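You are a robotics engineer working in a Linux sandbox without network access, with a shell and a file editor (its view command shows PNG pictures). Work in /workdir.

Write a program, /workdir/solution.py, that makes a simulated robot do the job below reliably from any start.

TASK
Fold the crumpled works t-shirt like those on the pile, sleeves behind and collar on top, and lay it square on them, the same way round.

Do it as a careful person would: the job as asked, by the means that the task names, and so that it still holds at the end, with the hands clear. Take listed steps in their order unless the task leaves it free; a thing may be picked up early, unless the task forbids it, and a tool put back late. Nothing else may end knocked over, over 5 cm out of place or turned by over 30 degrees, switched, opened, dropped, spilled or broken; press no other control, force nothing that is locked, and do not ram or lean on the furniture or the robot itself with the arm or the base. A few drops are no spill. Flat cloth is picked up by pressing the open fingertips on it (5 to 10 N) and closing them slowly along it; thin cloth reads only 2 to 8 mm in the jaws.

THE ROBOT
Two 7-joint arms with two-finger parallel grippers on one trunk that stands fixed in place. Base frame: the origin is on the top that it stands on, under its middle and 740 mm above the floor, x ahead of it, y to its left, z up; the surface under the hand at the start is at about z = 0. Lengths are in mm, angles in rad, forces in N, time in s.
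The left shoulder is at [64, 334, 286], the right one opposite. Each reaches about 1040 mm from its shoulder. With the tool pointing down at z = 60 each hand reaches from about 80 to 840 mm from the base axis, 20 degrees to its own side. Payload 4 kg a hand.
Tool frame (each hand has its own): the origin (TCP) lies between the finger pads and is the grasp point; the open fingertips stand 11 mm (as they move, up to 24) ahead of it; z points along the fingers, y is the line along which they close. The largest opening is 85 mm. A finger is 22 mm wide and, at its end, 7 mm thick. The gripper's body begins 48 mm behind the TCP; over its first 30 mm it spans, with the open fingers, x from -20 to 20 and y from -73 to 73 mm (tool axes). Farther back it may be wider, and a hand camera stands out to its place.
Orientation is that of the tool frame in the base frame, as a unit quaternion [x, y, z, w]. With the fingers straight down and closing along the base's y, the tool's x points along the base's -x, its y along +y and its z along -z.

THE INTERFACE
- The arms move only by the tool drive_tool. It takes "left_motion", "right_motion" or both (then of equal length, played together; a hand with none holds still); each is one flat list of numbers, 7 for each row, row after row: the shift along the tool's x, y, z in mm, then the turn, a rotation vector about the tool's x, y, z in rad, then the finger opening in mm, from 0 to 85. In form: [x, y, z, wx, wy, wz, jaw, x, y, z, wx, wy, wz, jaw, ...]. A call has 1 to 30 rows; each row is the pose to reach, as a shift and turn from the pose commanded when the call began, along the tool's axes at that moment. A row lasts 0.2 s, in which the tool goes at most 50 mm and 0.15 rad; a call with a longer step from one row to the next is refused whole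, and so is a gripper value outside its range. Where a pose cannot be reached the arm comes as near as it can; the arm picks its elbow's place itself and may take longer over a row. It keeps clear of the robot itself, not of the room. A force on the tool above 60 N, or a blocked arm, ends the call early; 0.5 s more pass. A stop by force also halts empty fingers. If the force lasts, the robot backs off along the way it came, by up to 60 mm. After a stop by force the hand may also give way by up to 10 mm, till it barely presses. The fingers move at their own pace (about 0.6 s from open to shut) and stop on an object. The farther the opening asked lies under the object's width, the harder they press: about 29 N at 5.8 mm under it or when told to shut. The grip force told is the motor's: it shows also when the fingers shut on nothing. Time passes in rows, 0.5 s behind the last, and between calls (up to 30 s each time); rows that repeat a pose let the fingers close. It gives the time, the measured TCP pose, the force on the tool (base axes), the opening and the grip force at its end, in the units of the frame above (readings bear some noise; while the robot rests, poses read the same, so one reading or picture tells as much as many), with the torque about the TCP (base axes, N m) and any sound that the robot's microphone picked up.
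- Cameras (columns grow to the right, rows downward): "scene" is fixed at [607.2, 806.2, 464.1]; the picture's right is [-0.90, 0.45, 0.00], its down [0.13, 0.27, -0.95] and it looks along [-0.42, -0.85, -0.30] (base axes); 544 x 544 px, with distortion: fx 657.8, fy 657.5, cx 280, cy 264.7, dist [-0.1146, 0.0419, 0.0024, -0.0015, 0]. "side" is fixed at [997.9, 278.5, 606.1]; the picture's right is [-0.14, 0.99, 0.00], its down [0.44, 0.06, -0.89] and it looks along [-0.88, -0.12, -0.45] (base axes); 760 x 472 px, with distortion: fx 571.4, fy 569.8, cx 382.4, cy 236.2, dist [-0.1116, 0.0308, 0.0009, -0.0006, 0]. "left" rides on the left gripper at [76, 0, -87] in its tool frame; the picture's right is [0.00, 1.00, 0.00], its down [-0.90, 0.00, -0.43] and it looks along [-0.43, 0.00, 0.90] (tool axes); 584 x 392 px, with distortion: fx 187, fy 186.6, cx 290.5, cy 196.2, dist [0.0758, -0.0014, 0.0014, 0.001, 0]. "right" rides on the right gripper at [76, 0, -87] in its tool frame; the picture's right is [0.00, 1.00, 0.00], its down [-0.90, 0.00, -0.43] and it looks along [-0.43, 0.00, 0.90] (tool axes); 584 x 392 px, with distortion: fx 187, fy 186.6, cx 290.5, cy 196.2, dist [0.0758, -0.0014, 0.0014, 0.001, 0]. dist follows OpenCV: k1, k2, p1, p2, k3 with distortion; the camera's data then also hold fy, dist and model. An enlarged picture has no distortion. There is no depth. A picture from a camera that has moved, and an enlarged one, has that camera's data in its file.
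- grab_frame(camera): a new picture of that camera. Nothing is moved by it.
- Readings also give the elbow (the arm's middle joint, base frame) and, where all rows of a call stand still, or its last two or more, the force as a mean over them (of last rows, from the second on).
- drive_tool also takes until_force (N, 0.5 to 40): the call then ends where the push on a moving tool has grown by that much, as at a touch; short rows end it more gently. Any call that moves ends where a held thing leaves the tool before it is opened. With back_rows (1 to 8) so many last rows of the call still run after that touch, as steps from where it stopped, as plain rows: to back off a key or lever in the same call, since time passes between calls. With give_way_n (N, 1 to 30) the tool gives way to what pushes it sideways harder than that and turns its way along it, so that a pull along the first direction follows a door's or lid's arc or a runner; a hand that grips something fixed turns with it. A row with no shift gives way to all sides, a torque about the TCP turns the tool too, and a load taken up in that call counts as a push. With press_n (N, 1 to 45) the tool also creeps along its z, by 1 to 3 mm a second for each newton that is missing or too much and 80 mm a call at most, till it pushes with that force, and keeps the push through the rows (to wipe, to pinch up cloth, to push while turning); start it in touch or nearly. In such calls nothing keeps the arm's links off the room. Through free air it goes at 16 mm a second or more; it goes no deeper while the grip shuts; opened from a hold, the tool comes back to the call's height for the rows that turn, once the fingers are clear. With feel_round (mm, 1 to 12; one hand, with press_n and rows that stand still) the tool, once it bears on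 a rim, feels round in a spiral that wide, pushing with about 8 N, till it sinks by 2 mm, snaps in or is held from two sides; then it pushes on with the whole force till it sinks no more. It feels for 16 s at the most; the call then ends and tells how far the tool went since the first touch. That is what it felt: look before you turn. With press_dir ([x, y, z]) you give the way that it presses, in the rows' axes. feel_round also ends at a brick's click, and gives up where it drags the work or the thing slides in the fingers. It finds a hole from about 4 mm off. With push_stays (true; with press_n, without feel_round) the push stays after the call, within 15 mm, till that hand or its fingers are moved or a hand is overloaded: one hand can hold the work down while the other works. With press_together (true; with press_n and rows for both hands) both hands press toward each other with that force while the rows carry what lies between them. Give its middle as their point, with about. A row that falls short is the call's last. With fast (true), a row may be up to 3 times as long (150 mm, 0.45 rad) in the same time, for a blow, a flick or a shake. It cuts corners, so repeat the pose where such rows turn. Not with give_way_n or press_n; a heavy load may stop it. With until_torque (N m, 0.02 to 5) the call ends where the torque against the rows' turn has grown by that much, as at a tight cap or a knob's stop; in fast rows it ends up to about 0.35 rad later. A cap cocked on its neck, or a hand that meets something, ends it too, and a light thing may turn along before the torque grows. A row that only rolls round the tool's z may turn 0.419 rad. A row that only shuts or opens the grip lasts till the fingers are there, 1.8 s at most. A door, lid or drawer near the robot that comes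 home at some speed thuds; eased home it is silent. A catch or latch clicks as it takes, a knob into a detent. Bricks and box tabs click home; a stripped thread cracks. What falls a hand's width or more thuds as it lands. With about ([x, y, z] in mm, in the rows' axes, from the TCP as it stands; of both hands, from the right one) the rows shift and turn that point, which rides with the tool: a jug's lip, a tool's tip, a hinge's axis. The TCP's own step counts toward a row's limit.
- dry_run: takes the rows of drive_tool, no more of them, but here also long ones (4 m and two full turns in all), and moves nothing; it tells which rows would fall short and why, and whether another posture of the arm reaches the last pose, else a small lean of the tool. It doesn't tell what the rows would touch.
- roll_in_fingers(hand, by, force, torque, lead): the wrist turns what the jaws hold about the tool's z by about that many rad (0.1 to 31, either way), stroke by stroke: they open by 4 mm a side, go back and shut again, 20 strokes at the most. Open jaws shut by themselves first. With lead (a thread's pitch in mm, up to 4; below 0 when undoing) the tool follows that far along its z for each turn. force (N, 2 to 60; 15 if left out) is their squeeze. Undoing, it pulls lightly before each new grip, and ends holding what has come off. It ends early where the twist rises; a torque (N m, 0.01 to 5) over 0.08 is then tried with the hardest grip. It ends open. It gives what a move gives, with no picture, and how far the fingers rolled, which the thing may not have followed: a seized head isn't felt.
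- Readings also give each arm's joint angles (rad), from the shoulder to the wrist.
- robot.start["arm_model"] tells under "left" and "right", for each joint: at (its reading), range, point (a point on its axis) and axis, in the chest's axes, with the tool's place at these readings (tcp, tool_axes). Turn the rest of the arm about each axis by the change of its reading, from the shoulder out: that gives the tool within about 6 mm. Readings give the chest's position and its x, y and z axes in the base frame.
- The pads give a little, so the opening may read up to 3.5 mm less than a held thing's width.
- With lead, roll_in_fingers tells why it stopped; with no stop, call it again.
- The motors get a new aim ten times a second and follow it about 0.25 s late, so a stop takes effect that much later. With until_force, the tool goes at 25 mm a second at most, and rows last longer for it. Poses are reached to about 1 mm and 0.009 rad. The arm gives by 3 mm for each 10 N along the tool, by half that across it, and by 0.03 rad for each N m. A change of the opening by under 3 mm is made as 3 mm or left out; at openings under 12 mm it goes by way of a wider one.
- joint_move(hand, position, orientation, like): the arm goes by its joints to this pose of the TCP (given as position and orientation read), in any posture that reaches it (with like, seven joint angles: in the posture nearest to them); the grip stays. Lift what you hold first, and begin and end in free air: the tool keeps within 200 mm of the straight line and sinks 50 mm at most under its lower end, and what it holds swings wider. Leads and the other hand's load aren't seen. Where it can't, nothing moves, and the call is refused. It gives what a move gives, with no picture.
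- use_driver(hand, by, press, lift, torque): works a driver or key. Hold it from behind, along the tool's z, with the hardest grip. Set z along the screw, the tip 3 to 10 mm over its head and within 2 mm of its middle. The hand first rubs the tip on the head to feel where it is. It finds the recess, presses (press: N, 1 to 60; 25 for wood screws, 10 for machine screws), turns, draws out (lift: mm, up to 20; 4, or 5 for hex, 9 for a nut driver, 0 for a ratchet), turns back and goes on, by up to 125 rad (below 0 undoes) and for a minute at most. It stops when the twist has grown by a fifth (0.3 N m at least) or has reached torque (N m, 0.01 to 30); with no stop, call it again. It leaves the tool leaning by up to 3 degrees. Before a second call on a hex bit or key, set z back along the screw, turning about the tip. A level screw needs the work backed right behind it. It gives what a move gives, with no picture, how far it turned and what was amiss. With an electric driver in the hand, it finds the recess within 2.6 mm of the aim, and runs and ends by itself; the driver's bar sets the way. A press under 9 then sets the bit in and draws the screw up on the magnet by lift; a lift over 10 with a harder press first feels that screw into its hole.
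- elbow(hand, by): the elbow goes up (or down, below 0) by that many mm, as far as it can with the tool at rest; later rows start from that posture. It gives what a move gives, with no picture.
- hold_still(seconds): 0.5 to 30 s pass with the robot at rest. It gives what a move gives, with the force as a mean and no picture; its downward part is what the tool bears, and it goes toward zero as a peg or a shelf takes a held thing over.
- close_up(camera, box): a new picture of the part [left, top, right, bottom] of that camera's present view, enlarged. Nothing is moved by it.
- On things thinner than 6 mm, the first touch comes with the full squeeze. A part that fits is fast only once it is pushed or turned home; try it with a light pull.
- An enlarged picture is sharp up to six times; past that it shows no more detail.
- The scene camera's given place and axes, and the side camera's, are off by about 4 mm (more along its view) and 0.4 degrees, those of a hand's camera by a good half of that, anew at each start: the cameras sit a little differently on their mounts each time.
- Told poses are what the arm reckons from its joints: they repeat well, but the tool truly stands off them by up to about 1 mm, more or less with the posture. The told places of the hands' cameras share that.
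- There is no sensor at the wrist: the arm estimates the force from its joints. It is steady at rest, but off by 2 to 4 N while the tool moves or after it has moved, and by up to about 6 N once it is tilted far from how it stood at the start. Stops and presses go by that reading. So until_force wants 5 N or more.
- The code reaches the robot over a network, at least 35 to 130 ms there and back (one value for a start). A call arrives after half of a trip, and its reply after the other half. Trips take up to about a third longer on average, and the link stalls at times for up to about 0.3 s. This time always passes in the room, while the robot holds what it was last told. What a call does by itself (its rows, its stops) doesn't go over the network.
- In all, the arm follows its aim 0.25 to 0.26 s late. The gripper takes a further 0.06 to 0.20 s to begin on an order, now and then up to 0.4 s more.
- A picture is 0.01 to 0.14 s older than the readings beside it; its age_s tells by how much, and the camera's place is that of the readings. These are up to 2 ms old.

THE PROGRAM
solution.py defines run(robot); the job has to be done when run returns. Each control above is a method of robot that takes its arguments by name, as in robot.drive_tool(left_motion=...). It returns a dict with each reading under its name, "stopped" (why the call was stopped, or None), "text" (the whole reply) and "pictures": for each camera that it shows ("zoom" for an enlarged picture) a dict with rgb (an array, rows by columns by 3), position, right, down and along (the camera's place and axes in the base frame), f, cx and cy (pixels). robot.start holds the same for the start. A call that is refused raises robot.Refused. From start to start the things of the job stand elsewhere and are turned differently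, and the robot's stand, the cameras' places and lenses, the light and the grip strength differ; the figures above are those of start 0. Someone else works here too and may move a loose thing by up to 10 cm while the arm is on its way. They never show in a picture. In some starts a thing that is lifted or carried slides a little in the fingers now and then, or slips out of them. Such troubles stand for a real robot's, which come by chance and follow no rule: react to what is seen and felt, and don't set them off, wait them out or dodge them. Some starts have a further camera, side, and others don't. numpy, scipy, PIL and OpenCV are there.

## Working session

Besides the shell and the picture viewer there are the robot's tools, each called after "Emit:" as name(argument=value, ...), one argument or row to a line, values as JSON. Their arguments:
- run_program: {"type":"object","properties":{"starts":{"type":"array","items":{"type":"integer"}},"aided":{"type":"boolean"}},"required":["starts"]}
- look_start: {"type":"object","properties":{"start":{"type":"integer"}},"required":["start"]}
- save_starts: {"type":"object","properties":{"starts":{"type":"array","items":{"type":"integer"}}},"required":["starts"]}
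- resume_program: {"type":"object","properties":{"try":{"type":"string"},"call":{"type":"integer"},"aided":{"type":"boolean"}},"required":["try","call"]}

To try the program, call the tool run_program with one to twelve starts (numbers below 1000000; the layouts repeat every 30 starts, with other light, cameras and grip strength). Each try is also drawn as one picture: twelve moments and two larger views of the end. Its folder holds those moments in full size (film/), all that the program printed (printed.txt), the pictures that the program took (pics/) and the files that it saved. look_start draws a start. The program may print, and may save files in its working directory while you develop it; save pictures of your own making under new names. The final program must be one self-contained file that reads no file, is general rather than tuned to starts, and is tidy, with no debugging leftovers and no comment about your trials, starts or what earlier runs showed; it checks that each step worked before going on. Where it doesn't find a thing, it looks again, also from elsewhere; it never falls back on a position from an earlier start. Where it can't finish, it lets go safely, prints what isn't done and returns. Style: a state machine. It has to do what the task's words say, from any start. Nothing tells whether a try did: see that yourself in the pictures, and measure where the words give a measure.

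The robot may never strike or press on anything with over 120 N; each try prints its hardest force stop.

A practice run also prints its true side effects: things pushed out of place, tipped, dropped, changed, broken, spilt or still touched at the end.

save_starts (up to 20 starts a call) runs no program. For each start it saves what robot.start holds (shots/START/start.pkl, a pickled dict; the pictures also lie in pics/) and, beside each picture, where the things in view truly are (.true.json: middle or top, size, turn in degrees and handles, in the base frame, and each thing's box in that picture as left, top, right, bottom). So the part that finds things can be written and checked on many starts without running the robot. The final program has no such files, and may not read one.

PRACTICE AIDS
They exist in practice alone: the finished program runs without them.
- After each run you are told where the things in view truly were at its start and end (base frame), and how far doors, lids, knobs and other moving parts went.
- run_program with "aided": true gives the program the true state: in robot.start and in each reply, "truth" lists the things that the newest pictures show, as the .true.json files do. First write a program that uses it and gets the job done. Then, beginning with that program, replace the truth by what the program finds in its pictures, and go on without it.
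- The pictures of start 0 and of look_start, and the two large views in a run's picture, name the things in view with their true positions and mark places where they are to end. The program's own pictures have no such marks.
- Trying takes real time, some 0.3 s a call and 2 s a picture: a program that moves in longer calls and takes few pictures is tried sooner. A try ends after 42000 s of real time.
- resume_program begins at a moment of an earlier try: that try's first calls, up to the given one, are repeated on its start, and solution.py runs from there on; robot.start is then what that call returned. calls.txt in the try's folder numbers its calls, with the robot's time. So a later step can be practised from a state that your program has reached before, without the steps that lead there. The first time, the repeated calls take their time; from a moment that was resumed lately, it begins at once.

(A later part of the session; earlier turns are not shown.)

```bash
cd /workdir && ls && cat build.sh && cat mk.sh && diff prog/final.py prog_019/final.py
```

```text
__pycache__
an.py
build.sh
ck1.py
ck2.py
ed.py
ev1.py
ev2.py
ev3.py
ev4.py
ex
ex.pkl
fin.py
geo.py
hf.py
hf2.py
hf3.py
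lay.py
lg.sh
lo.py
lo1.py
mf.sh
mk.sh
mont.py
ms.py
mt.py
mu.py
pics
pk.py
pk19.py
pks.py
pn.py
prog
prog_011
prog_013
prog_014
prog_016
prog_018
prog_019
runs
rv.py
s19.py
sheet.py
shots
sim
sm.py
sm2.py
solution.py
src
st.sh
start0
t1.py
t10.py
t11.py
t11b.py
t11c.py
t12.py
t13.py
t14.py
t15.py
t16.py
t17.py
t18.py
t19.py
t2.py
t20.py
t21.py
t22.py
t23.py
t24.py
t25.py
t3.py
t4.py
t5.py
t6.py
t7.py
t8.py
t9.py
tj.py
tr1.py
v
#!/bin/bash
cd /workdir/prog; cat a_motion.py b_vision.py c_job.py > final.py; cat final.py d_debug.py > dev.py
#!/bin/bash
# mk.sh CAP "start seed" "start seed" ... : run mocks two at a time
cap=$1; shift; cd /workdir; ./build.sh
printf '%s\n' "$@" | xargs -P2 -I{} bash -c 'set -- {}; SET="DEV[\"cap\"]='$cap';$SET" python3 -u sim/mock.py prog/dev.py $1 $2 aided > /tmp/m$1_$2$TAG.txt 2>&1'
for a in "$@"; do set -- $a; echo "--- $a"; grep -v 'HELD {}\|^   #\|outmost\|best_spot\|  pinch(\|STOP force' /tmp/m$1_$2$TAG.txt | sed 's/ pile=Pile.*//' | cut -c1-150 | tail -${N:-45}; done
589,592d588
<     def off_feet(self, points):
<         """The distance from points on the bench to the robot's feet."""
<         return np.min([length((points - centre)[..., :2]) - radius for centre, radius in self.fixtures], axis=0)
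< 
595c591
<         return np.minimum(self.bench.inside(points), self.off_feet(points))
---
>         return np.minimum.reduce([self.bench.inside(points), *(length((points - centre)[..., :2]) - radius for centre, radius in self.fixtures)])
758,762d753
<         def spread_merit(site):
<             ways = self.spread_ways(site)
<             first, second = (way[-1][:3] for way in ways.values())
<             return min(merit(ways, site), self.off_feet(np.linspace(first, second, 25)).min(), length(first - second) - 430)
< 
776c767,768
<                 spread, hem_at = max((spread_merit(pile.site.shifted(0, along)) - i, (0, along)) for i, along in enumerate((-171, -215, -260)))
---
>                 spread, hem_at = max((merit(self.spread_ways(site), site) - i, (0, along))
>                                      for i, along in enumerate((-171, -215, -260)) for site in [pile.site.shifted(0, along)])
954,962d945
<         return self.make_room
< 
<     def make_room(self):
<         """Slides a pile that stands too near the robot farther out, while no shirt hangs in the way of the push."""
<         home, station = self.home.site, self.station.site
<         if unit(station.origin - home.origin) @ unit(home.origin) > 0.8:
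<             self.pile_pushed = True
<             if not self.push_pile(station, 24):
<                 raise Mishap("the pile does not come to its working place")
```

```bash
cd /workdir && cp -r prog prog_020 && time (SET="Job.REFOLD_UNTIL=0" N=40 timeout 500 ./mk.sh 70 "23 0"); grep -n "TIME_LIMIT\|REFOLD_UNTIL" prog/final.py
```

```text
--- 23 0
== survey t=0.0 span=None drop=None at=None holding=[] pile=None
  refit(View, True) -> Pile([458.68 284.55],46.0,289x370,38)
  refit(View, False) -> Pile([459.18 284.35],46.0,290x369,39)
  plan() -> True
== make_room t=35.9 span=None drop=None at=None holding=[]
  refit(View, False) -> Pile([522.86 351.02],46.0,288x369,39)
  push_pile(Site([528.64 356.29],46.0), 24) -> True
== pick_up t=48.6 span=None drop=None at=None holding=[]
  pinch_tip(right, [430. -40.   0.], [0.95 0.3  0.  ]) -> -0.000
== place_pile t=63.1 span=None drop=None at=None holding=['right']
  HELD {'right': [[-335, -175]]}
  refit(View, False) -> Pile([523.01 350.46],46.0,290x369,39)
  push_pile(Site([528.64 356.29],46.0), 24) -> True
== take_lowest t=69.8 span=None drop=None at=None holding=['right']
  HELD {'right': [[-335, -175]]}
  hanging_length(right) -> 739.9
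  pinch_tip(left, [340. 160.   0.], [-0.07  1.   -0.  ]) -> -0.612
== examine t=90.7 span=None drop=None at=None holding=['right', 'left']
  HELD {'left': [[193, -639]], 'right': [[-335, -175]]}
  stretch(810.0) -> 776.3
  ORACLE near [[398.  23. 502. 802.] [563. 793. 659.  29.]] drop [275. -10. 421.  -3.] vision take_sleeve truth take_sleeve span=761 drop=440.0 at=105
== take_sleeve t=98.9 span=761.3 drop=440.0 at=105.0 holding=['right', 'left']
CAPPED
bench -223.0 521.0 home Pile([459.18 284.35],46.0,290x369,39) station Pile([528.64 356.29],46.0,290x369,39) (0, -171) (-180, -190) ('right', 'left')
end t=100 real=150
552:    TIME_LIMIT = 520.0
553:    REFOLD_UNTIL = 340.0
582:            late = self.body.reading["time"] > self.TIME_LIMIT or mishaps > self.MISHAP_LIMIT
1160:        if (abs(excess) > 22 or abs(middle.angle - site.angle) > 0.13) and self.body.reading["time"] < self.REFOLD_UNTIL:
1203:        if flaws and self.body.reading["time"] < self.REFOLD_UNTIL:
real	2m34.404s
user	2m33.872s
sys	0m0.360s
```

```bash
cd /workdir && sed -n 700,1130p prog/final.py
```

```text
            marks = [points + v * across + z * UP for v, z in ((-230, 70), (230, 70), (0, 300))]
            posts = []
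            for post, radius in [(arm.shoulder, 70) for arm in self.arms.values()] + [(Body.MAST[0, 2], 35)]:
                share = ((view.place - post) @ way) / (sight @ way + 1e-3)
                aside = np.abs((view.place - post) @ across - share * (sight @ across))
                posts.append(np.where((share > 0) & (share < 1), 48 + (aside - 240 * share - radius) / 4, 100))
            return [*(3 * self.headroom(hand, points + SIDE[hand] * 370 * across + self.SHOW_HEIGHT * UP) + 50 for hand in HANDS),
                    *map(view.inside, marks), *(self.pile.off_sight(view.place, mark) for mark in marks), *posts,
                    300 * (np.abs(unit(sight - 300 * UP) @ way) - 0.5), 50 + self.room(points) / 5,
                    75 - np.abs(points @ ACROSS) / 8 - 50 * abs(way @ ACROSS)]

        places = []
        for camera, picture in self.cameras.items():
            view = View(picture, self.body, camera)
            spot, way = self.best_spot(margins, np.arange(-0.8, 0.9, 0.1))
            places.append((min(margins(spot, way)) - 12 * (camera != "scene"), camera, Site(spot, bearing(way))))
        return max(places, key=lambda place: place[0])[1:]

    # The ways of the three drapes

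    def spread_ways(self, site, span=Shirt.SPAN, drop=Shirt.HEM_DROP):
        """Lays the shirt down with its hem at the site, and ends with the sleeves as far apart as there is room."""
        high = drop + self.pile.top
        for last in np.arange(span / 2, 190, -25):
            stops = [(span / 2, -10, high + 40, 0), (span / 2, -10, high, 0), (span / 2, 330, high - 330, 0.5), (last, 450, 75, 0.8)]
            ways = {hand: [pose(site.at(side * u, v, z), site.angle, tilt * site.v) for u, v, z, tilt in stops]
                    for side, hand in zip((-1, 1), self.hands_along(site.u))}
            if self.ease({hand: way[-1] for hand, way in ways.items()}) > 25:
                break
        return ways

    def half_fold_ways(self, site, span=2 * Shirt.HALF_BODY - 30):
        """Lays the shirt down collar first, so that its lower part comes to lie underneath and the fold at the site."""
        ways = {}
        for side, hand in zip((-1, 1), self.hands_along(site.u)):
            u = side * span / 2
            stops = [(411, Shirt.COLLAR_DROP + 50, 0.5), (406, Shirt.COLLAR_DROP + 12, 0.5), (331, Shirt.COLLAR_DROP - 65, 0.4),
                     (0, 12 + self.pile.surface(site.at(u, 0)), 0)]
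            ways[hand] = [pose(site.at(u, v, z), site.angle, tilt * site.v) for v, z, tilt in stops]
        return ways

    def side_hold(self, site, u, v, z=0.0, tilt=0.0):
        """A pose on the side fold, with the camera along it and away from the robot."""
        return pose(site.at(u, v, z), bearing(np.copysign(1, site.v @ AHEAD) * site.v), tilt * site.u)

    def side_fold_ways(self, pile, hands):
        """Lays the far sleeve and side on the pile, and the shirt's front back over them."""
        half = pile.width / 2
        stops = [(half - 226, 10, Shirt.SLEEVE_DROP + 55, 0), (half - 226, 10, Shirt.SLEEVE_DROP + 5, 0), (half + 33, 10, 280, 0.6),
                 (12, 4, 118, 0.6), (18 - half, 0, 26, 0.6)]
        return {hand: [self.side_hold(pile.site, u, v + along - pile.long / 2, pile.top + z, tilt) for u, v, z, tilt in stops]
                for along, hand in zip(Shirt.SIDE_HOLDS + (2, 5), hands)}

    def plan(self):
        """Chooses the nearest place for the pile at which both hands can do all three drapes; tells whether there is one."""
        def merit(ways, site):
            return min(self.ease_of(ways), self.clear(site.at(np.linspace(-1, 1, 5) * Shirt.HALF_BODY, 0)).min(), 25)

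        def spread_merit(site):
            ways = self.spread_ways(site)
            first, second = (way[-1][:3] for way in ways.values())
            return min(merit(ways, site), self.off_feet(np.linspace(first, second, 25)).min(), length(first - second) - 430)

        def lift(site):
            ways = self.side_fold_ways(pile, hands)
            return {hand: [*(self.side_hold(site, -pile.width / 2 - u, along - 22, z) for u, z in ((20, 0), (0, 0), (0, 300))), ways[hand][0]]
                    for along, hand in zip(Shirt.SIDE_HOLDS, hands)}

        best, home = -30.0, self.home
        for u, v in sorted(((u, v) for u in range(-450, 151, 25) for v in (0, 130, 170, 210, 250)), key=lambda at: abs(at[0]) + at[1]):
            pile, cost = home.shifted(u, v), (abs(u) + v) / 100 + 8 * bool(u or v)
            sides, hands = max((min(self.ease_of(self.side_fold_ways(pile.shifted(slack, 0), hands)) for slack in (-20, 20)), hands)
                               for hands in (HANDS, HANDS[::-1]))
            margin = min(sides, self.lane(home, v * home.site.v), self.lane(pile, -u * home.site.u), 25,
                         3 * (self.bench.before_panel(pile.site.at(0, pile.long / 2)) - 22))
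            if margin - cost > best:
                spread, hem_at = max((spread_merit(pile.site.shifted(0, along)) - i, (0, along)) for i, along in enumerate((-171, -215, -260)))
                halve, fold_at = max((min(merit(self.half_fold_ways(site), site), self.ease_of(lift(site))) - i - j, (aside, along))
                                     for i, aside in enumerate(range(-140, -341, -40)) for j, along in enumerate((-190, -215, -240))
                                     for site in [pile.site.shifted(aside, along)])
                if min(margin, spread, halve) - cost > best:
                    best = min(margin, spread, halve) - cost
                    self.station, self.hem_at, self.fold_at, self.side_hands = pile, hem_at, fold_at, hands
            if best > 25 - cost:
                break
        return best > -30

    # Steps that several states use

    def look_at_pile(self, either_way=False, hand=None):
        """Measures where the pile stands; gives the view."""
        site = self.pile.site
        hand = hand or self.nearest_hand(site.origin)
        for height, wide_way in ((420, site.v), (470, site.u)):
            self.body.move({hand: [self.overhead(hand, site.origin, wide_way, height)]}, jaw=85)
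            view = self.body.view(hand)
            pile = self.pile.refit(view, either_way)
            if pile:
                self.pile = pile
                return view
        raise Mishap("the pile does not show where it was")

    def stroke(self, hand, start, way, shift, tilt, roll):
        """The poses of a push in which the open fingertips skim the bench, so that they meet the lowest shirt of the pile."""
        wish, poses = self.upright(hand, start + 15 * tilt * way, np.cross(UP, way), tilt * way) + pose(LEVEL, roll), []
        for offset in (-24 * way, shift / 2, shift, shift - 35 * way):
            x, y, z = self.arms[hand].stance(wish + pose(offset, 0))[0][2]
            poses.append(wish + pose(offset + (4 + 11 * abs(x) + 49 * abs(y) + 13 * z) * UP, 0))
        rise = pose(UP - min(tilt, 0) * way, 0)
        return [poses[0] + 265 * rise, poses[0] + 90 * rise, *poses, poses[-1] + pose(265 * UP, 0)]

    def push_pile(self, goal, tolerance):
        """Slides the pile there with two fingertips at its side, and looks whether it has come."""
        body = self.body
        free = [hand for hand in HANDS if hand not in body.holding]
        idle = {hand: self.waiting(hand) if hand in free else body.pose(hand) for hand in HANDS}
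        lag = 0.0
        for _ in range(5):
            pile, rest = self.pile, goal.origin - self.pile.site.origin
            if length(rest) < tolerance:
                return True
            legs = [(np.sign(rest @ axis) * axis, abs(rest @ axis), size / 2) for axis, size in ((goal.u, pile.width), (goal.v, pile.long))]
            way, distance, half = max(legs, key=lambda leg: (self.lane(pile, leg[1] * leg[0]) > 0, leg[1]))
            aside = rest - distance * way
            start, shift = pile.site.origin - (half + 13) * way, distance * way + unit(aside) * min(length(aside), 0.1 * distance)
            near = min(free, key=lambda hand: length(start + shift / 2 - self.arms[hand].shoulder))
            strokes = [(hand, self.stroke(hand, start, way, shift + lag * way, tilt, roll)) for hand in free
                       for roll in (0, PI) for tilt in (0.4 * (way @ unit(pile.site.origin) > 0.3), 0, -0.12, -0.2)]
            hand, poses = max(strokes, key=lambda stroke: min(20, *(self.ease({**idle, stroke[0]: wish}) for wish in stroke[1])) + 35 * (stroke[0] == near))
            body.move({**{resting: [idle[resting]] for resting in free}, hand: [poses[0] + pose(130 * way + 40 * UP, 0), poses[0]]}, jaw=85)
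            body.raise_elbows([hand])
            body.move({hand: poses[1:3]})
            try:
                body.move({hand: poses[3:5]}, step=22)
            finally:
                pile.site = Site(pile.site.origin + shift * np.clip((body.tip(hand) - start) @ way / distance, 0, 1), goal.angle)
            body.move({hand: poses[5:]})
            body.raise_elbows([hand])
            self.look_at_pile(hand=hand)
            lag = np.clip(lag + (pile.site.origin - self.pile.site.origin) @ way, 0, 20)
        return length(goal.origin - self.pile.site.origin) < tolerance

    def loose_cloth(self, chart):
        """The largest piece of cloth on the bench beside the pile."""
        mask = chart.largest(chart.cloth & (self.pile.outside(chart.points) > 22) & (self.bench.inside(chart.points) > -20), 2500)
        if mask is None:
            raise Mishap("no cloth shows where the shirt should lie")
        return mask

    def pinch_tip(self, hand, guess, way):
        """Looks for the end of the lying cloth in that direction and pinches it; gives the hand's turn against the rim."""
        for _ in range(3):
            over = self.at_rim(hand, guess + 20 * way, way)
            self.body.move({hand: [over + pose(270 * (UP - over[4:]), 0)]}, jaw=85)
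            chart = Map([self.body.view(hand)], Site(guess, bearing(way)), (-260, 240), (-190, 190))
            tip, inward = chart.outmost(self.loose_cloth(chart), way)
            spot = tip + 20 * inward
            if length(tip - guess) < 150 or self.room(tip) < 25:
                if self.room(spot) < 25 or self.reach(hand, spot) < -60:
                    raise Mishap("the tip of the cloth lies out of reach")
                wish = self.at_rim(hand, spot, -inward)
                if self.body.pinch({hand: wish}, 45):
                    return wrap(wish[3] - bearing(-inward))
            guess = tip
        raise Mishap("the fingers got no hold of the tip")

    def lower_edge(self, view, site, long, top):
        """Places along a site's v axis, and how high over each the cloth ends that hangs from that height."""
        z, v = np.mgrid[10:top - 65:5, -long:long + 1:5]
        points = site.at(0 * v, v, z)
        colours, seen = view.read(points)
        blue = ndimage.binary_opening(is_blue(colours) & seen & (self.pile.off_sight(view.place, points) > 15))
        labels, count = ndimage.label(blue | ~seen & ndimage.binary_closing(blue, np.ones((1, 30))))
        if count == 0:
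            raise Mishap("no shirt hangs from the hands")
        cloth = labels == 1 + np.argmax(np.bincount(labels.ravel())[1:])
        rows = np.where(cloth.any(0), cloth.argmax(0), len(z) - 1)
        sure = seen[np.maximum(rows - 2, 0), np.arange(len(rows))]
        sure[[0, -1]] = True
        return v[0], np.interp(v[0], v[0, sure], z[rows[sure], 0])

    def between_hands(self):
        return length(self.body.tip("left") - self.body.tip("right"))

    def holds(self, site, u, z, places):
        """Poses of hands that hold the cloth out along a site's v axis. The older hold keeps its turn, lest it wind the cloth up."""
        older = self.body.holding[0]
        ways = {older: heading(self.body.pose(older)[3]), other(older): site.u - SIDE[older] * site.v}
        return {hand: self.facing(hand, site.at(u, v, z), ways[hand]) for hand, v in places.items()}

    @staticmethod
    def ways_of(stops):
        return {hand: [stop[hand] for stop in stops] for hand in HANDS}

    def stretch(self, longest):
        """Draws the held cloth taut; gives the distance between the hands then."""
        left, right = map(self.body.tip, HANDS)
        pull = unit(left - right) * (longest - length(left - right)) / 2
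        self.body.feel({hand: [self.body.offset(hand, SIDE[hand] * pull)] for hand in HANDS}, 6)
        return self.between_hands()

    def hang_up(self, holder):
        """Lifts the shirt over the bench, out of the way of the pile and of the other arm."""
        body, idle = self.body, other(holder)
        spot, _ = self.best_spot(lambda points, _: [
            self.bench.inside(points), self.headroom(holder, points + self.HANG_HEIGHT * UP) + 50,
            (length(points - at_height(self.arms[holder].shoulder, 0)) - 420) / 3,
            *(pile.outside(points) / 3 for pile in (self.pile, self.station)), length(points - at_height(self.arms[idle].shoulder, 0)) / 8])
        top = self.dangling(holder, spot + self.HANG_HEIGHT * UP)
        steps = [self.raised(holder, 200), top - pose(300 * UP, 0), top] if length(top[:3] - body.tip(holder)) > 40 else [top]
        body.move({holder: steps, idle: [self.raised(idle, 200), self.waiting(idle)]}, jaw=85)

    def look_down(self, hand, centre, wide_way):
        """Lifts both open hands off the cloth and looks at it with one."""
        body, idle = self.body, other(hand)
        clear = {h: body.offset(h, 130 * UP - 30 * body.tool(h)[1][:, 2]) for h in HANDS}
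        body.move({hand: [clear[hand], self.overhead(hand, centre, wide_way)], idle: [clear[idle], self.waiting(idle)]}, jaw=85)
        body.raise_elbows()
        return body.view(hand)

    # States

    def survey(self):
        """Finds the pile, its height and the bench's edges."""
        body = self.body
        body.move({hand: [body.offset(hand, (500 - body.tip(hand)[2]) * UP)] for hand in HANDS})
        views = self.fixed_views()
        for angles in ((-0.3, 0.5), (1.3,), (2.1,)):
            for hand in HANDS:
                for angle in SIDE[hand] * vec(*angles):
                    body.swing(hand, pose(at_height(self.arms[hand].shoulder + 370 * heading(angle), 540), angle, 0.3 * heading(angle)))
                    views.append(body.view(hand))
            self.pile = Pile.search(views)
            if self.pile:
                break
        else:
            self.undone.append("no pile was found")
            return self.finish
        self.look_at_pile(either_way=True)
        site = self.pile.site
        hand = self.nearest_hand(site.origin)
        wish = self.upright(hand, site.at(0, 0, 100), site.u)
        body.move({hand: [wish + pose(200 * UP, 0), wish]}, jaw=0)
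        if body.feel({hand: [wish - pose(90 * UP, 0)]}, 6):
            self.pile.top = body.tip(hand)[2]
        body.move({hand: [wish + pose(200 * UP, 0)]}, jaw=85)
        view = self.look_at_pile()
        self.bench, self.logo, self.home = Bench(view, self.pile), Logo(view, self.pile), self.pile.shifted(0, 0)
        if not self.plan():
            self.undone.append("there is no place for the pile at which both hands reach it")
            return self.finish
        self.first_hand = self.hands_along(self.pile.site.u)[0]
        for hand in HANDS:
            body.swing(hand, self.waiting(hand) + pose(190 * UP, 0))
        return self.make_room

    def make_room(self):
        """Slides a pile that stands too near the robot farther out, while no shirt hangs in the way of the push."""
        home, station = self.home.site, self.station.site
        if unit(station.origin - home.origin) @ unit(home.origin) > 0.8:
            self.pile_pushed = True
            if not self.push_pile(station, 24):
                raise Mishap("the pile does not come to its working place")
        return self.pick_up

    def pick_up(self):
        """Pinches the lying shirt at a tip of its rim."""
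        body, hand, site = self.body, self.first_hand, self.pile.site
        spot, _ = self.best_spot(lambda points, _: [self.room(points), 360 - points @ AHEAD, *(self.reach(h, points) for h in HANDS)])
        body.move({hand: [self.overhead(hand, spot, site.u)], other(hand): [self.waiting(other(hand))]}, jaw=85)
        chart = Map([body.view(hand), body.view(other(hand)), *self.fixed_views()], Site(LEVEL, 0.0), (-100, 800), (-700, 700), 4.0, 15.0)
        mask = self.loose_cloth(chart)
        ways = map(heading, site.angle + self.first_way + vec(0, 0.5, -0.5, 1.0, -1.0, 1.7, -1.7, 2.5, -2.5))
        tips = [(tip, way) for way in ways for tip, inward in [chart.outmost(mask, way)]
                if self.room(tip + 20 * inward) > 35 and self.reach(hand, tip + 20 * inward) > -25]
        if not tips:
            self.first_hand = other(hand)
            raise Mishap("the shirt lies out of reach")
        self.missed_tips += 1
        self.twist = Shirt.TWIST + self.pinch_tip(hand, *tips[(self.missed_tips - 1) % len(tips)])
        self.missed_tips = 0
        return self.take_lowest if self.pile_placed else self.place_pile

    def place_pile(self):
        """With the shirt hung up, checks that the pile is still at home and slides it to where it is worked on."""
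        self.hang_up(*self.body.holding)
        self.look_at_pile()
        if not self.pile_pushed and length(self.pile.site.origin - self.home.site.origin) > 25:
            self.home = self.pile.shifted(0, 0)
            self.plan()
        self.pile_pushed = True
        if not self.push_pile(self.station.site, 24):
            raise Mishap("the pile does not come to its working place")
        self.pile_placed = True
        return self.take_lowest

    def hanging_length(self, holder):
        """Measures with the other hand's camera, held low and level, how far the shirt hangs from this one."""
        body, hand = self.body, other(holder)
        top, arm = body.tip(holder), self.arms[hand]
        ways = map(heading, bearing(top - arm.shoulder - 300 * AHEAD) + vec(0, -0.3, 0.3, -0.6, 0.6, -0.9, 0.9))
        poses = [self.upright(hand, at_height(top - 380 * way, 130), way, 0.9 * way) for way in ways]
        body.move({hand: [self.easiest(hand, [p for p in poses if arm.stance(p)[0][:, 2] @ unit(p[4:]) > 0.6] or poses, 40)]})
        for height in (top[2], top[2] - 300):
            if height < top[2]:
                body.move({holder: [self.dangling(holder, at_height(top, height))]}, rest=3)
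            view = body.view(hand)
            with suppress(Mishap):
                return height - self.lower_edge(view, Site(top, bearing(top - view.place)), 150, height)[1].min()
        raise Mishap("no shirt hangs from the hand")

    def take_lowest(self):
        """Hangs the shirt from one hand, trails its lowest tip on the bench and pinches that with the other."""
        body = self.body
        holder, = body.holding
        taker = other(holder)
        self.hang_up(holder)
        self.hung = min(self.hanging_length(holder), Shirt.DIAGONAL + 50)

        def trail(points, way):
            return points - 160 * way + (self.hung + 85) * UP, points + 390 * way + max(self.hung - 270, 130) * UP

        spot, way = self.best_spot(lambda points, way: [
            self.room(points), self.room(points + 130 * way), self.reach(taker, points) + 70,
            *(np.minimum(self.headroom(holder, tip) + 60, self.bench.before_panel(tip) - 20) for tip in trail(points, way)),
            length(points - 160 * way - at_height(self.arms[taker].shoulder, 0)) - 140], SIDE[holder] * np.arange(0.9, 2.0, 0.1))
        start, end = trail(spot, way)
        start = self.dangling(holder, start)
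        body.move({taker: [self.waiting(taker)]})
        body.move({holder: [start]}, step=30, rest=2)
        body.raise_elbows([holder], slack=True)
        body.move({holder: [pose(end, start[3] + self.arms[holder].outward(end) - self.arms[holder].outward(start))]})
        body.raise_elbows()
        self.pinch_tip(taker, spot, -way)
        return self.drop_one_hold if self.rough_hold else self.examine

    def examine(self):
        """Draws the shirt taut before a fixed camera; its lower edge tells what the hands hold."""
        body, width = self.body, self.between_hands()
        camera, site = self.show_place()
        tops = self.holds(site, 0, self.SHOW_HEIGHT, {hand: SIDE[hand] * width / 2 for hand in HANDS})
        body.move({hand: [self.raised(hand, 250), top] for hand, top in tops.items()})
        body.raise_elbows(slack=True)
        self.span = self.stretch(Shirt.DIAGONAL + 70) - 15
        v, edge = self.lower_edge(body.view(camera), site, 380, self.SHOW_HEIGHT)
        drops = self.SHOW_HEIGHT - edge

        def lowest(band):
            ends = dict(zip(HANDS, v[drops > drops.max() - band][[-1, 0]]))
            return ends, {hand: drops.max() - np.interp(end + 50 * SIDE[hand], v, drops) for hand, end in ends.items()}

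        ends, rises = lowest(100)
        if self.span > Shirt.SPAN - 90 and drops.max() > Shirt.HEM_DROP - 35 and ends["left"] - ends["right"] > 375 and min(rises.values()) > 170:
            self.drop = np.median(drops[drops > drops.max() - 45])
            return self.spread
        ends, rises = lowest(45)
        gentle, steep = sorted(HANDS, key=rises.get)
        if self.span > Shirt.SPAN - 50 and rises[gentle] < 120 and rises[steep] > 145:
            self.drop, self.lobe_place, self.hem_hand = drops.max(), ends[steep] - 35 * SIDE[steep], steep
            return self.take_sleeve
        return self.drop_one_hold

    def drop_one_hold(self):
        """Lets the shirt swing down, to start over: from the older hold, turned another way, if that seems to be on a tip."""
        body = self.body
        self.poor_holds += 1
        older, newer = body.holding
        hand = older
        if self.hung > Shirt.DIAGONAL - 80 and self.poor_holds % 3 and not self.rough_hold:
            hand, self.twist = newer, self.twist + 2 * PI / 3
        self.rough_hold = False
        spot, _ = self.best_spot(lambda points, _: [self.room(points) - 40, *(self.headroom(h, points + self.SHOW_HEIGHT * UP) for h in HANDS)])
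        body.move(self.ways_of([self.holds(Site(spot, 0.0), 0, self.SHOW_HEIGHT, {hand: SIDE[hand] * 240, other(hand): -SIDE[hand] * 30})]))
        body.let_go([hand])
        return self.take_lowest

    def take_sleeve(self):
        """With the diagonal held, trails the free sleeve on the bench; the hand that has the hem changes to it."""
        body, hem_hand, sleeve_hand = self.body, self.hem_hand, other(self.hem_hand)
        places = {hand: SIDE[hand] * self.span / 2 - self.lobe_place for hand in HANDS}
        stops = [(55, self.drop + 30), (-90, self.drop - 55), (-160, self.drop - 130)]

        def margins(points, way):
            across = np.cross(UP, way)
            tips = [(hand, points + u * way + v * across + z * UP) for hand, v in places.items() for u, z in stops]
            return [self.room(points + 30 * way), self.room(points - 120 * way), self.reach(hem_hand, points) + 40,
                    self.bench.inside(points - 160 * way + places[sleeve_hand] * across) + 230,
                    *(np.minimum(self.headroom(hand, tip) + 100, self.bench.before_panel(tip) - 20) for hand, tip in tips)]

        spot, way = self.best_spot(margins, np.arange(-0.2, 0.21, 0.1))
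        site = Site(spot, bearing(way))
        ways = self.ways_of([self.holds(site, u, z, places) for u, z in stops])
        body.move({hand: way[:1] for hand, way in ways.items()}, step=32)
        ways[hem_hand] += self.holds(site, -175, 70, {hem_hand: places[hem_hand] - 50 * SIDE[hem_hand]}).values()
        ways[sleeve_hand] += self.holds(site, -160, self.drop - 150, {sleeve_hand: places[sleeve_hand] - 100 * SIDE[sleeve_hand]}).values()
        body.move({hand: way[1:] for hand, way in ways.items()}, step=32)
        body.let_go([hem_hand])
        body.move({hem_hand: [body.offset(hem_hand, 120 * UP)]})
        self.pinch_tip(hem_hand, spot + 25 * way, unit(way + 0.45 * SIDE[hem_hand] * site.v))
        return self.examine

    def spread(self):
        """Lays the shirt over the pile by its sleeves."""
        body, ways = self.body, self.spread_ways(self.pile.site.shifted(*self.hem_at), self.span, self.drop)
        body.move({hand: way[:1] for hand, way in ways.items()}, rest=2)
        body.raise_elbows()
        body.move({hand: way[1:] for hand, way in ways.items()}, step=40)
        body.let_go(HANDS)
        return self.fold_across

    def find_seams(self, views, site):
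        """The places on the side seams, under the armpits, where the cross fold ends."""
        chart = Map(views, site, (-380, 380), (0, 560))
        shirt, v, seams = chart.largest(chart.cloth, 100000), chart.v[:, 0], []
        if shirt is None:
            raise Mishap("the shirt does not lie open")
        for side in (-1, 1):
            outward = side * chart.u
            edge = np.where(~shirt & (outward > 100), outward, 380).min(1)
            waist = np.median(edge[np.abs(v - 260) < 30])
            by_top = np.median(np.where(shirt, chart.v, 0).max(0)[np.abs(outward[0] - 170) < 40]) - Shirt.TOP_TO_FOLD
            by_pit = min(v[(v > 270) & (edge > waist + 45)] - Shirt.PIT_TO_FOLD, default=by_top)
            fold = by_top + np.clip(by_pit - by_top, -25, 25) / 2
            if fold < 150 or not self.pile.width / 2 + 22 < waist < 310:
                raise Mishap("the shirt does not lie open")
            seams.append(site.at(side * (np.median(edge[np.abs(v - fold) < 20]) - 14), fold))
        return seams

    def fold_across(self):
        """Lifts the shirt by its side seams and lays it down with its lower part underneath."""
        body, site, fold = self.body, self.pile.site.shifted(*self.hem_at), self.pile.site.shifted(*self.fold_at)
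```

```bash
cd /workdir && ls runs | tail -20; for d in runs/019*/ ; do echo $d; done; ls runs/019* | head -30; sed -n 540,590p prog/final.py; sed -n 1130,1300p prog/final.py
```

```text
018_start136
018_start166
018_start35
018_start43
018_start47
018_start58
018_start85
018_start88
019_start1000
019_start1006
019_start177827
019_start24717
019_start249983
019_start469286
019_start483381
019_start522500
019_start522734
019_start824196
019_start837343
019_start929755
runs/019_start1000/
runs/019_start1006/
runs/019_start177827/
runs/019_start24717/
runs/019_start249983/
runs/019_start469286/
runs/019_start483381/
runs/019_start522500/
runs/019_start522734/
runs/019_start824196/
runs/019_start837343/
runs/019_start929755/
runs/019_start1000:
calls.txt
film
film.png
pics
printed.txt
solution.py

runs/019_start1006:
calls.txt
film
film.png
pics
printed.txt
solution.py

runs/019_start177827:
calls.txt
film
film.png
pics
printed.txt
solution.py

runs/019_start24717:
calls.txt
film
film.png
pics
printed.txt
    COLLAR_DROP = 371.0       # how far the collar hangs under the held cross fold
    SIDE_HOLDS = vec(22, 240)  # from the cross fold to the pinches on the side fold
    SLEEVE_DROP = 490.0       # how far the far sleeve hangs under the held side fold
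    TWIST = 2.1               # from the side to which its bulk hangs to the camera of a hand that holds a tip, in rad


AHEAD, ACROSS = heading(0.0), heading(PI / 2)


class Job:
    """The state machine: each state does one step, checks it and gives the next state."""

    TIME_LIMIT = 520.0
    REFOLD_UNTIL = 340.0
    MISHAP_LIMIT = 8
    HANG_HEIGHT = 850.0
    SHOW_HEIGHT = 570.0
    HOME_TOLERANCE = 30.0

    def __init__(self, robot):
        self.body = Body(robot)
        self.arms = self.body.arms
        self.cameras = {camera: picture for camera, picture in robot.start["pictures"].items() if camera not in HANDS}
        self.fixtures = [(LEVEL, 95)] + [(at_height(arm.shoulder, 0), 50) for arm in self.arms.values()]
        self.bench = self.logo = self.home = self.pile = None
        self.station = self.hem_at = self.fold_at = self.side_hands = None
        self.first_hand, self.first_way, self.twist = None, -0.5, Shirt.TWIST
        self.hung = self.span = self.drop = self.lobe_place = self.hem_hand = None
        self.pile_pushed = self.pile_placed = self.rough_hold = False
        self.poor_holds = self.missed_tips = 0
        self.undone = ["the shirt is not folded and on the pile"]

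    def run(self):
        state, mishaps = self.survey, 0
        while state:
            try:
                state = state()
            except (Mishap, self.body.robot.Refused) as mishap:
                print("Set back:", mishap)
                mishaps += 1
                closing = {self.give_up: self.finish, self.return_pile: self.retry_return, self.retry_return: self.finish, self.finish: None}
                state = closing.get(state, self.recover)
            late = self.body.reading["time"] > self.TIME_LIMIT or mishaps > self.MISHAP_LIMIT
            if late and state in (self.recover, self.pick_up, self.place_pile, self.take_lowest):
                state = self.give_up
        print("Not done: " + "; ".join(self.undone) if self.undone else "The shirt lies folded on the pile.")

    # Room and reach

    def off_feet(self, points):
        """The distance from points on the bench to the robot's feet."""
        body, site, fold = self.body, self.pile.site.shifted(*self.hem_at), self.pile.site.shifted(*self.fold_at)
        hands = self.hands_along(site.u)
        for _ in range(3):
            body.move({hand: [body.offset(hand, 70 * UP - 110 * site.v), pose(site.at(u, 200, 290), site.angle)]
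                       for hand, u in zip(hands, (-230, 150))}, jaw=85)
            body.raise_elbows()
            seams = self.find_seams([body.view(hand) for hand in hands], site)
            if body.pinch({hand: pose(seam, site.angle) for hand, seam in zip(hands, seams)}, 50):
                break
        else:
            raise Mishap("the fingers got no hold of the side seams")
        ways = self.half_fold_ways(fold, min(length(seams[0] - seams[1]), 400))
        body.move({hand: [body.offset(hand, 280 * UP), way[0]] for hand, way in ways.items()})
        ways = self.half_fold_ways(fold, self.stretch(2 * Shirt.HALF_BODY + 5))
        body.move({hand: way[1:] for hand, way in ways.items()})
        body.let_go(HANDS, 40)
        return self.fold_sides

    def find_side_fold(self, view, site):
        """Checks the halved shirt; gives where its side fold meets the cross fold, and by how much it is longer than the pile."""
        hands = self.hands_along(site.u)
        middle = self.logo.find(view, site.shifted(0, self.pile.long / 2 - 20), self.pile.surface)
        if middle is None:
            self.first_hand, self.first_way = hands[1], PI
            raise Mishap("the shirt does not lie front up")
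        u, v = site.of(middle.origin)
        u -= self.pile.width / 2
        chart = Map([view], site, (u - 12, u + 12), (-90, 200), height=self.pile.surface)
        fold = chart.v[chart.largest(chart.cloth)].min() if chart.cloth.any() else v
        excess = v - fold - 2 - self.pile.long / 2
        if (abs(excess) > 22 or abs(middle.angle - site.angle) > 0.13) and self.body.reading["time"] < self.REFOLD_UNTIL:
            self.first_hand, self.first_way = hands[0], PI
            raise Mishap("the cross fold lies at the wrong place")
        return u, fold, excess

    def fold_sides(self):
        """Lifts the halved shirt by a side fold and lays it on the pile with both sides and sleeves behind."""
        body, site, hands = self.body, self.pile.site.shifted(*self.fold_at), self.side_hands
        for _ in range(3):
            u, fold, excess = self.find_side_fold(self.look_down(hands[1], site.at(-50, 150), site.u), site)
            spots = {hand: self.side_hold(site, u, fold + along) for hand, along in zip(hands, Shirt.SIDE_HOLDS)}
            body.move({hand: [spot + pose(250 * UP, 0)] for hand, spot in spots.items()})
            if body.pinch(spots, 50):
                break
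        else:
            raise Mishap("the fingers got no hold of the side fold")
        ways = self.side_fold_ways(self.pile.shifted(0, np.clip(2 - 0.4 * excess, -12, 14)), hands)
        body.move({hand: [body.offset(hand, 300 * UP), way[0]] for hand, way in ways.items()}, rest=3)
        body.raise_elbows()
        body.move({hand: way[1:] for hand, way in ways.items()}, step=30)
        body.let_go(HANDS, 28)
        body.move({hand: [body.offset(hand, -50 * body.tool(hand)[1][:, 2])] for hand in HANDS}, step=25)
        return self.inspect

    def flaws(self, view):
        """What a view from above shows to be wrong with the folded shirt."""
        site, height = self.pile.site, self.pile.top + 28
        middle = self.logo.find(view, site, height)
        if middle is None:
            return ["the shirt's front does not show on the pile"]
        chart = Map([view], site, (-240, 240), (-280, 280), height=height)
        u, v = middle.of(chart.points)
        plain = (np.abs(u) < 108) & (v > -150) & (v < 128) & ~((v > -85) & (v < 55))
        cloth = chart.largest(ndimage.binary_opening(chart.cloth, iterations=2))
        checks = {"the shirt lies askew on the pile": np.abs(site.of(middle.origin)).max() > 20 or abs(middle.angle - site.angle) > 0.16,
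                  "the shirt sticks out over the pile": cloth is not None and self.pile.outside(chart.points[cloth]).max() > 28,
                  "the folded shirt is creased": chart.creases(plain) > 0.12}
        return [flaw for flaw, found in checks.items() if found]

    def inspect(self):
        """Compares the folded shirt with the pile under it."""
        site = self.pile.site
        flaws = self.flaws(self.look_down(self.side_hands[1], site.origin, site.v))
        if flaws and self.body.reading["time"] < self.REFOLD_UNTIL:
            print("To be folded again:", "; ".join(flaws))
            return self.lift_off
        self.undone = flaws
        return self.return_pile

    def lift_off(self):
        """Takes a badly folded shirt off the pile, by its collar if it can."""
        site = self.pile.site
        hand, idle = self.hands_along(site.u)
        self.body.move({idle: [self.waiting(idle)]})
        for u, v in ((-70, 145), (-100, 100), (-110, 20)):
            spot = self.facing(hand, site.at(u, v, self.pile.top + 10), -site.u)
            self.body.move({hand: [spot + pose(200 * UP, 0)]})
            if self.body.pinch({hand: spot}, 55):
                self.rough_hold = True
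                return self.place_pile
        self.undone = ["the shirt lies on the pile, but is not folded neatly"]
        return self.return_pile

    def recover(self):
        """Goes on from one hand that still has the shirt, or else from the shirt as it lies."""
        body = self.body
        if self.home is None:
            return self.survey
        body.holding = [hand for hand in body.holding if body.has_cloth(hand)][-1:]
        free = [hand for hand in HANDS if hand not in body.holding]
        body.let_go(free)
        body.move({hand: [self.raised(hand, 250)] for hand in HANDS})
        body.raise_elbows(free)
        if not body.holding:
            return self.pick_up
        return self.take_lowest if self.pile_placed else self.place_pile

    def give_up(self):
        """Puts the shirt down on the bench."""
        body = self.body
        if body.holding:
            spot, _ = self.best_spot(lambda points, _: [self.room(points)])
            body.let_go(body.holding[1:] or [other(body.holding[0])])
            hand, = body.holding
            body.move({other(hand): [self.waiting(other(hand))], hand: [self.facing(hand, spot + 600 * UP, AHEAD)]})
            body.move({hand: [self.facing(hand, spot + 110 * UP, AHEAD)]})
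            body.let_go([hand])
        return self.return_pile if self.home else self.finish

    def return_pile(self):
        """Slides the pile back to where it stood."""
        self.pile_pushed = not self.push_pile(self.home.site, self.HOME_TOLERANCE)
        return self.finish

    def retry_return(self):
        """Lifts the hands from a stroke that went wrong, and looks where the pile stands before it pushes on."""
        self.body.move({hand: [self.raised(hand, 330)] for hand in HANDS}, jaw=85)
        self.look_at_pile()
        return self.return_pile()

    def finish(self):
        """Opens the hands and lifts them clear."""
        if self.pile_pushed:
            self.undone.append("the pile is not back in its place")
        body = self.body
        body.holding = []
        body.move({hand: [self.raised(hand, 330)] for hand in HANDS}, jaw=85)
        return None


def run(robot):
    Job(robot).run()
```

```bash
cd /workdir && for d in runs/019_*; do echo -n "$d  "; tail -1 $d/calls.txt | cut -c1-70 | tr '\n' ' '; stat -c '%y' $d/film.png $d/solution.py | cut -c12-19 | tr '\n' ' '; echo; done; for d in runs/018_*; do echo -n "$d  "; tail -1 $d/calls.txt | cut -c1-70 | tr '\n' ' '; stat -c '%y' $d/film.png $d/solution.py | cut -c12-19 | tr '\n' ' '; echo; done; ls runs | awk -F_start '{print $2}' | sort -n | uniq | tr '\n' ' '
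```

```text
runs/019_start1000  278 712.4 s drive_tool 00:00:00 07:43:06 
runs/019_start1006  99 237.4 s drive_tool 00:00:00 07:42:06 
runs/019_start177827  98 227.8 s drive_tool 00:00:00 07:43:08 
runs/019_start24717  88 192.1 s drive_tool 00:00:00 07:43:06 
runs/019_start249983  257 552.1 s drive_tool 00:00:00 07:42:07 
runs/019_start469286  87 196.9 s drive_tool 00:00:00 07:43:07 
runs/019_start483381  98 214.2 s drive_tool 00:00:00 07:42:04 
runs/019_start522500  20 40.1 s drive_tool 00:00:00 07:43:09 
runs/019_start522734  152 380.6 s drive_tool 00:00:00 07:43:03 
runs/019_start824196  98 230.4 s drive_tool 00:00:00 07:42:06 
runs/019_start837343  101 227.4 s drive_tool 00:00:00 07:42:06 
runs/019_start929755  102 267.6 s drive_tool 00:00:00 07:42:07 
runs/018_start100  168 353.9 s grab_frame 00:00:00 03:24:11 
runs/018_start104  161 342.9 s drive_tool 00:00:00 03:25:37 
runs/018_start130  150 315.1 s drive_tool 00:00:00 03:25:44 
runs/018_start134  139 290.1 s drive_tool 00:00:00 03:24:02 
runs/018_start136  158 260.4 s drive_tool 00:00:00 03:24:14 
runs/018_start166  143 268.9 s drive_tool 00:00:00 03:24:13 
runs/018_start35  114 235.8 s drive_tool 00:00:00 03:24:10 
runs/018_start43  98 190.2 s drive_tool 00:00:00 03:25:45 
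runs/018_start47  111 231.7 s drive_tool 00:00:00 03:25:44 
runs/018_start58  139 286.1 s drive_tool 00:00:00 03:25:40 
runs/018_start85  167 347.3 s drive_tool 00:00:00 03:24:12 
runs/018_start88  169 374.1 s drive_tool 00:00:00 03:25:43 
run 016 (batch B) launched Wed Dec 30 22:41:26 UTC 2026
run 017 (batch B; prog_016) done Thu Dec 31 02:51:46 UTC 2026
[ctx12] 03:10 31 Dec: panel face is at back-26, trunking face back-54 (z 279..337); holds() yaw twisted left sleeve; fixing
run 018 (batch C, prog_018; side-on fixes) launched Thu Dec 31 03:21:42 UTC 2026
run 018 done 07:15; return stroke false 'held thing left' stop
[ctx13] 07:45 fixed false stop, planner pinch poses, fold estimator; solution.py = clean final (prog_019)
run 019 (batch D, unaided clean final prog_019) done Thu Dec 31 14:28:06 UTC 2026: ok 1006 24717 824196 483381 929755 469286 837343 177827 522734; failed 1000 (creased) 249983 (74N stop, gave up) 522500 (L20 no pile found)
```

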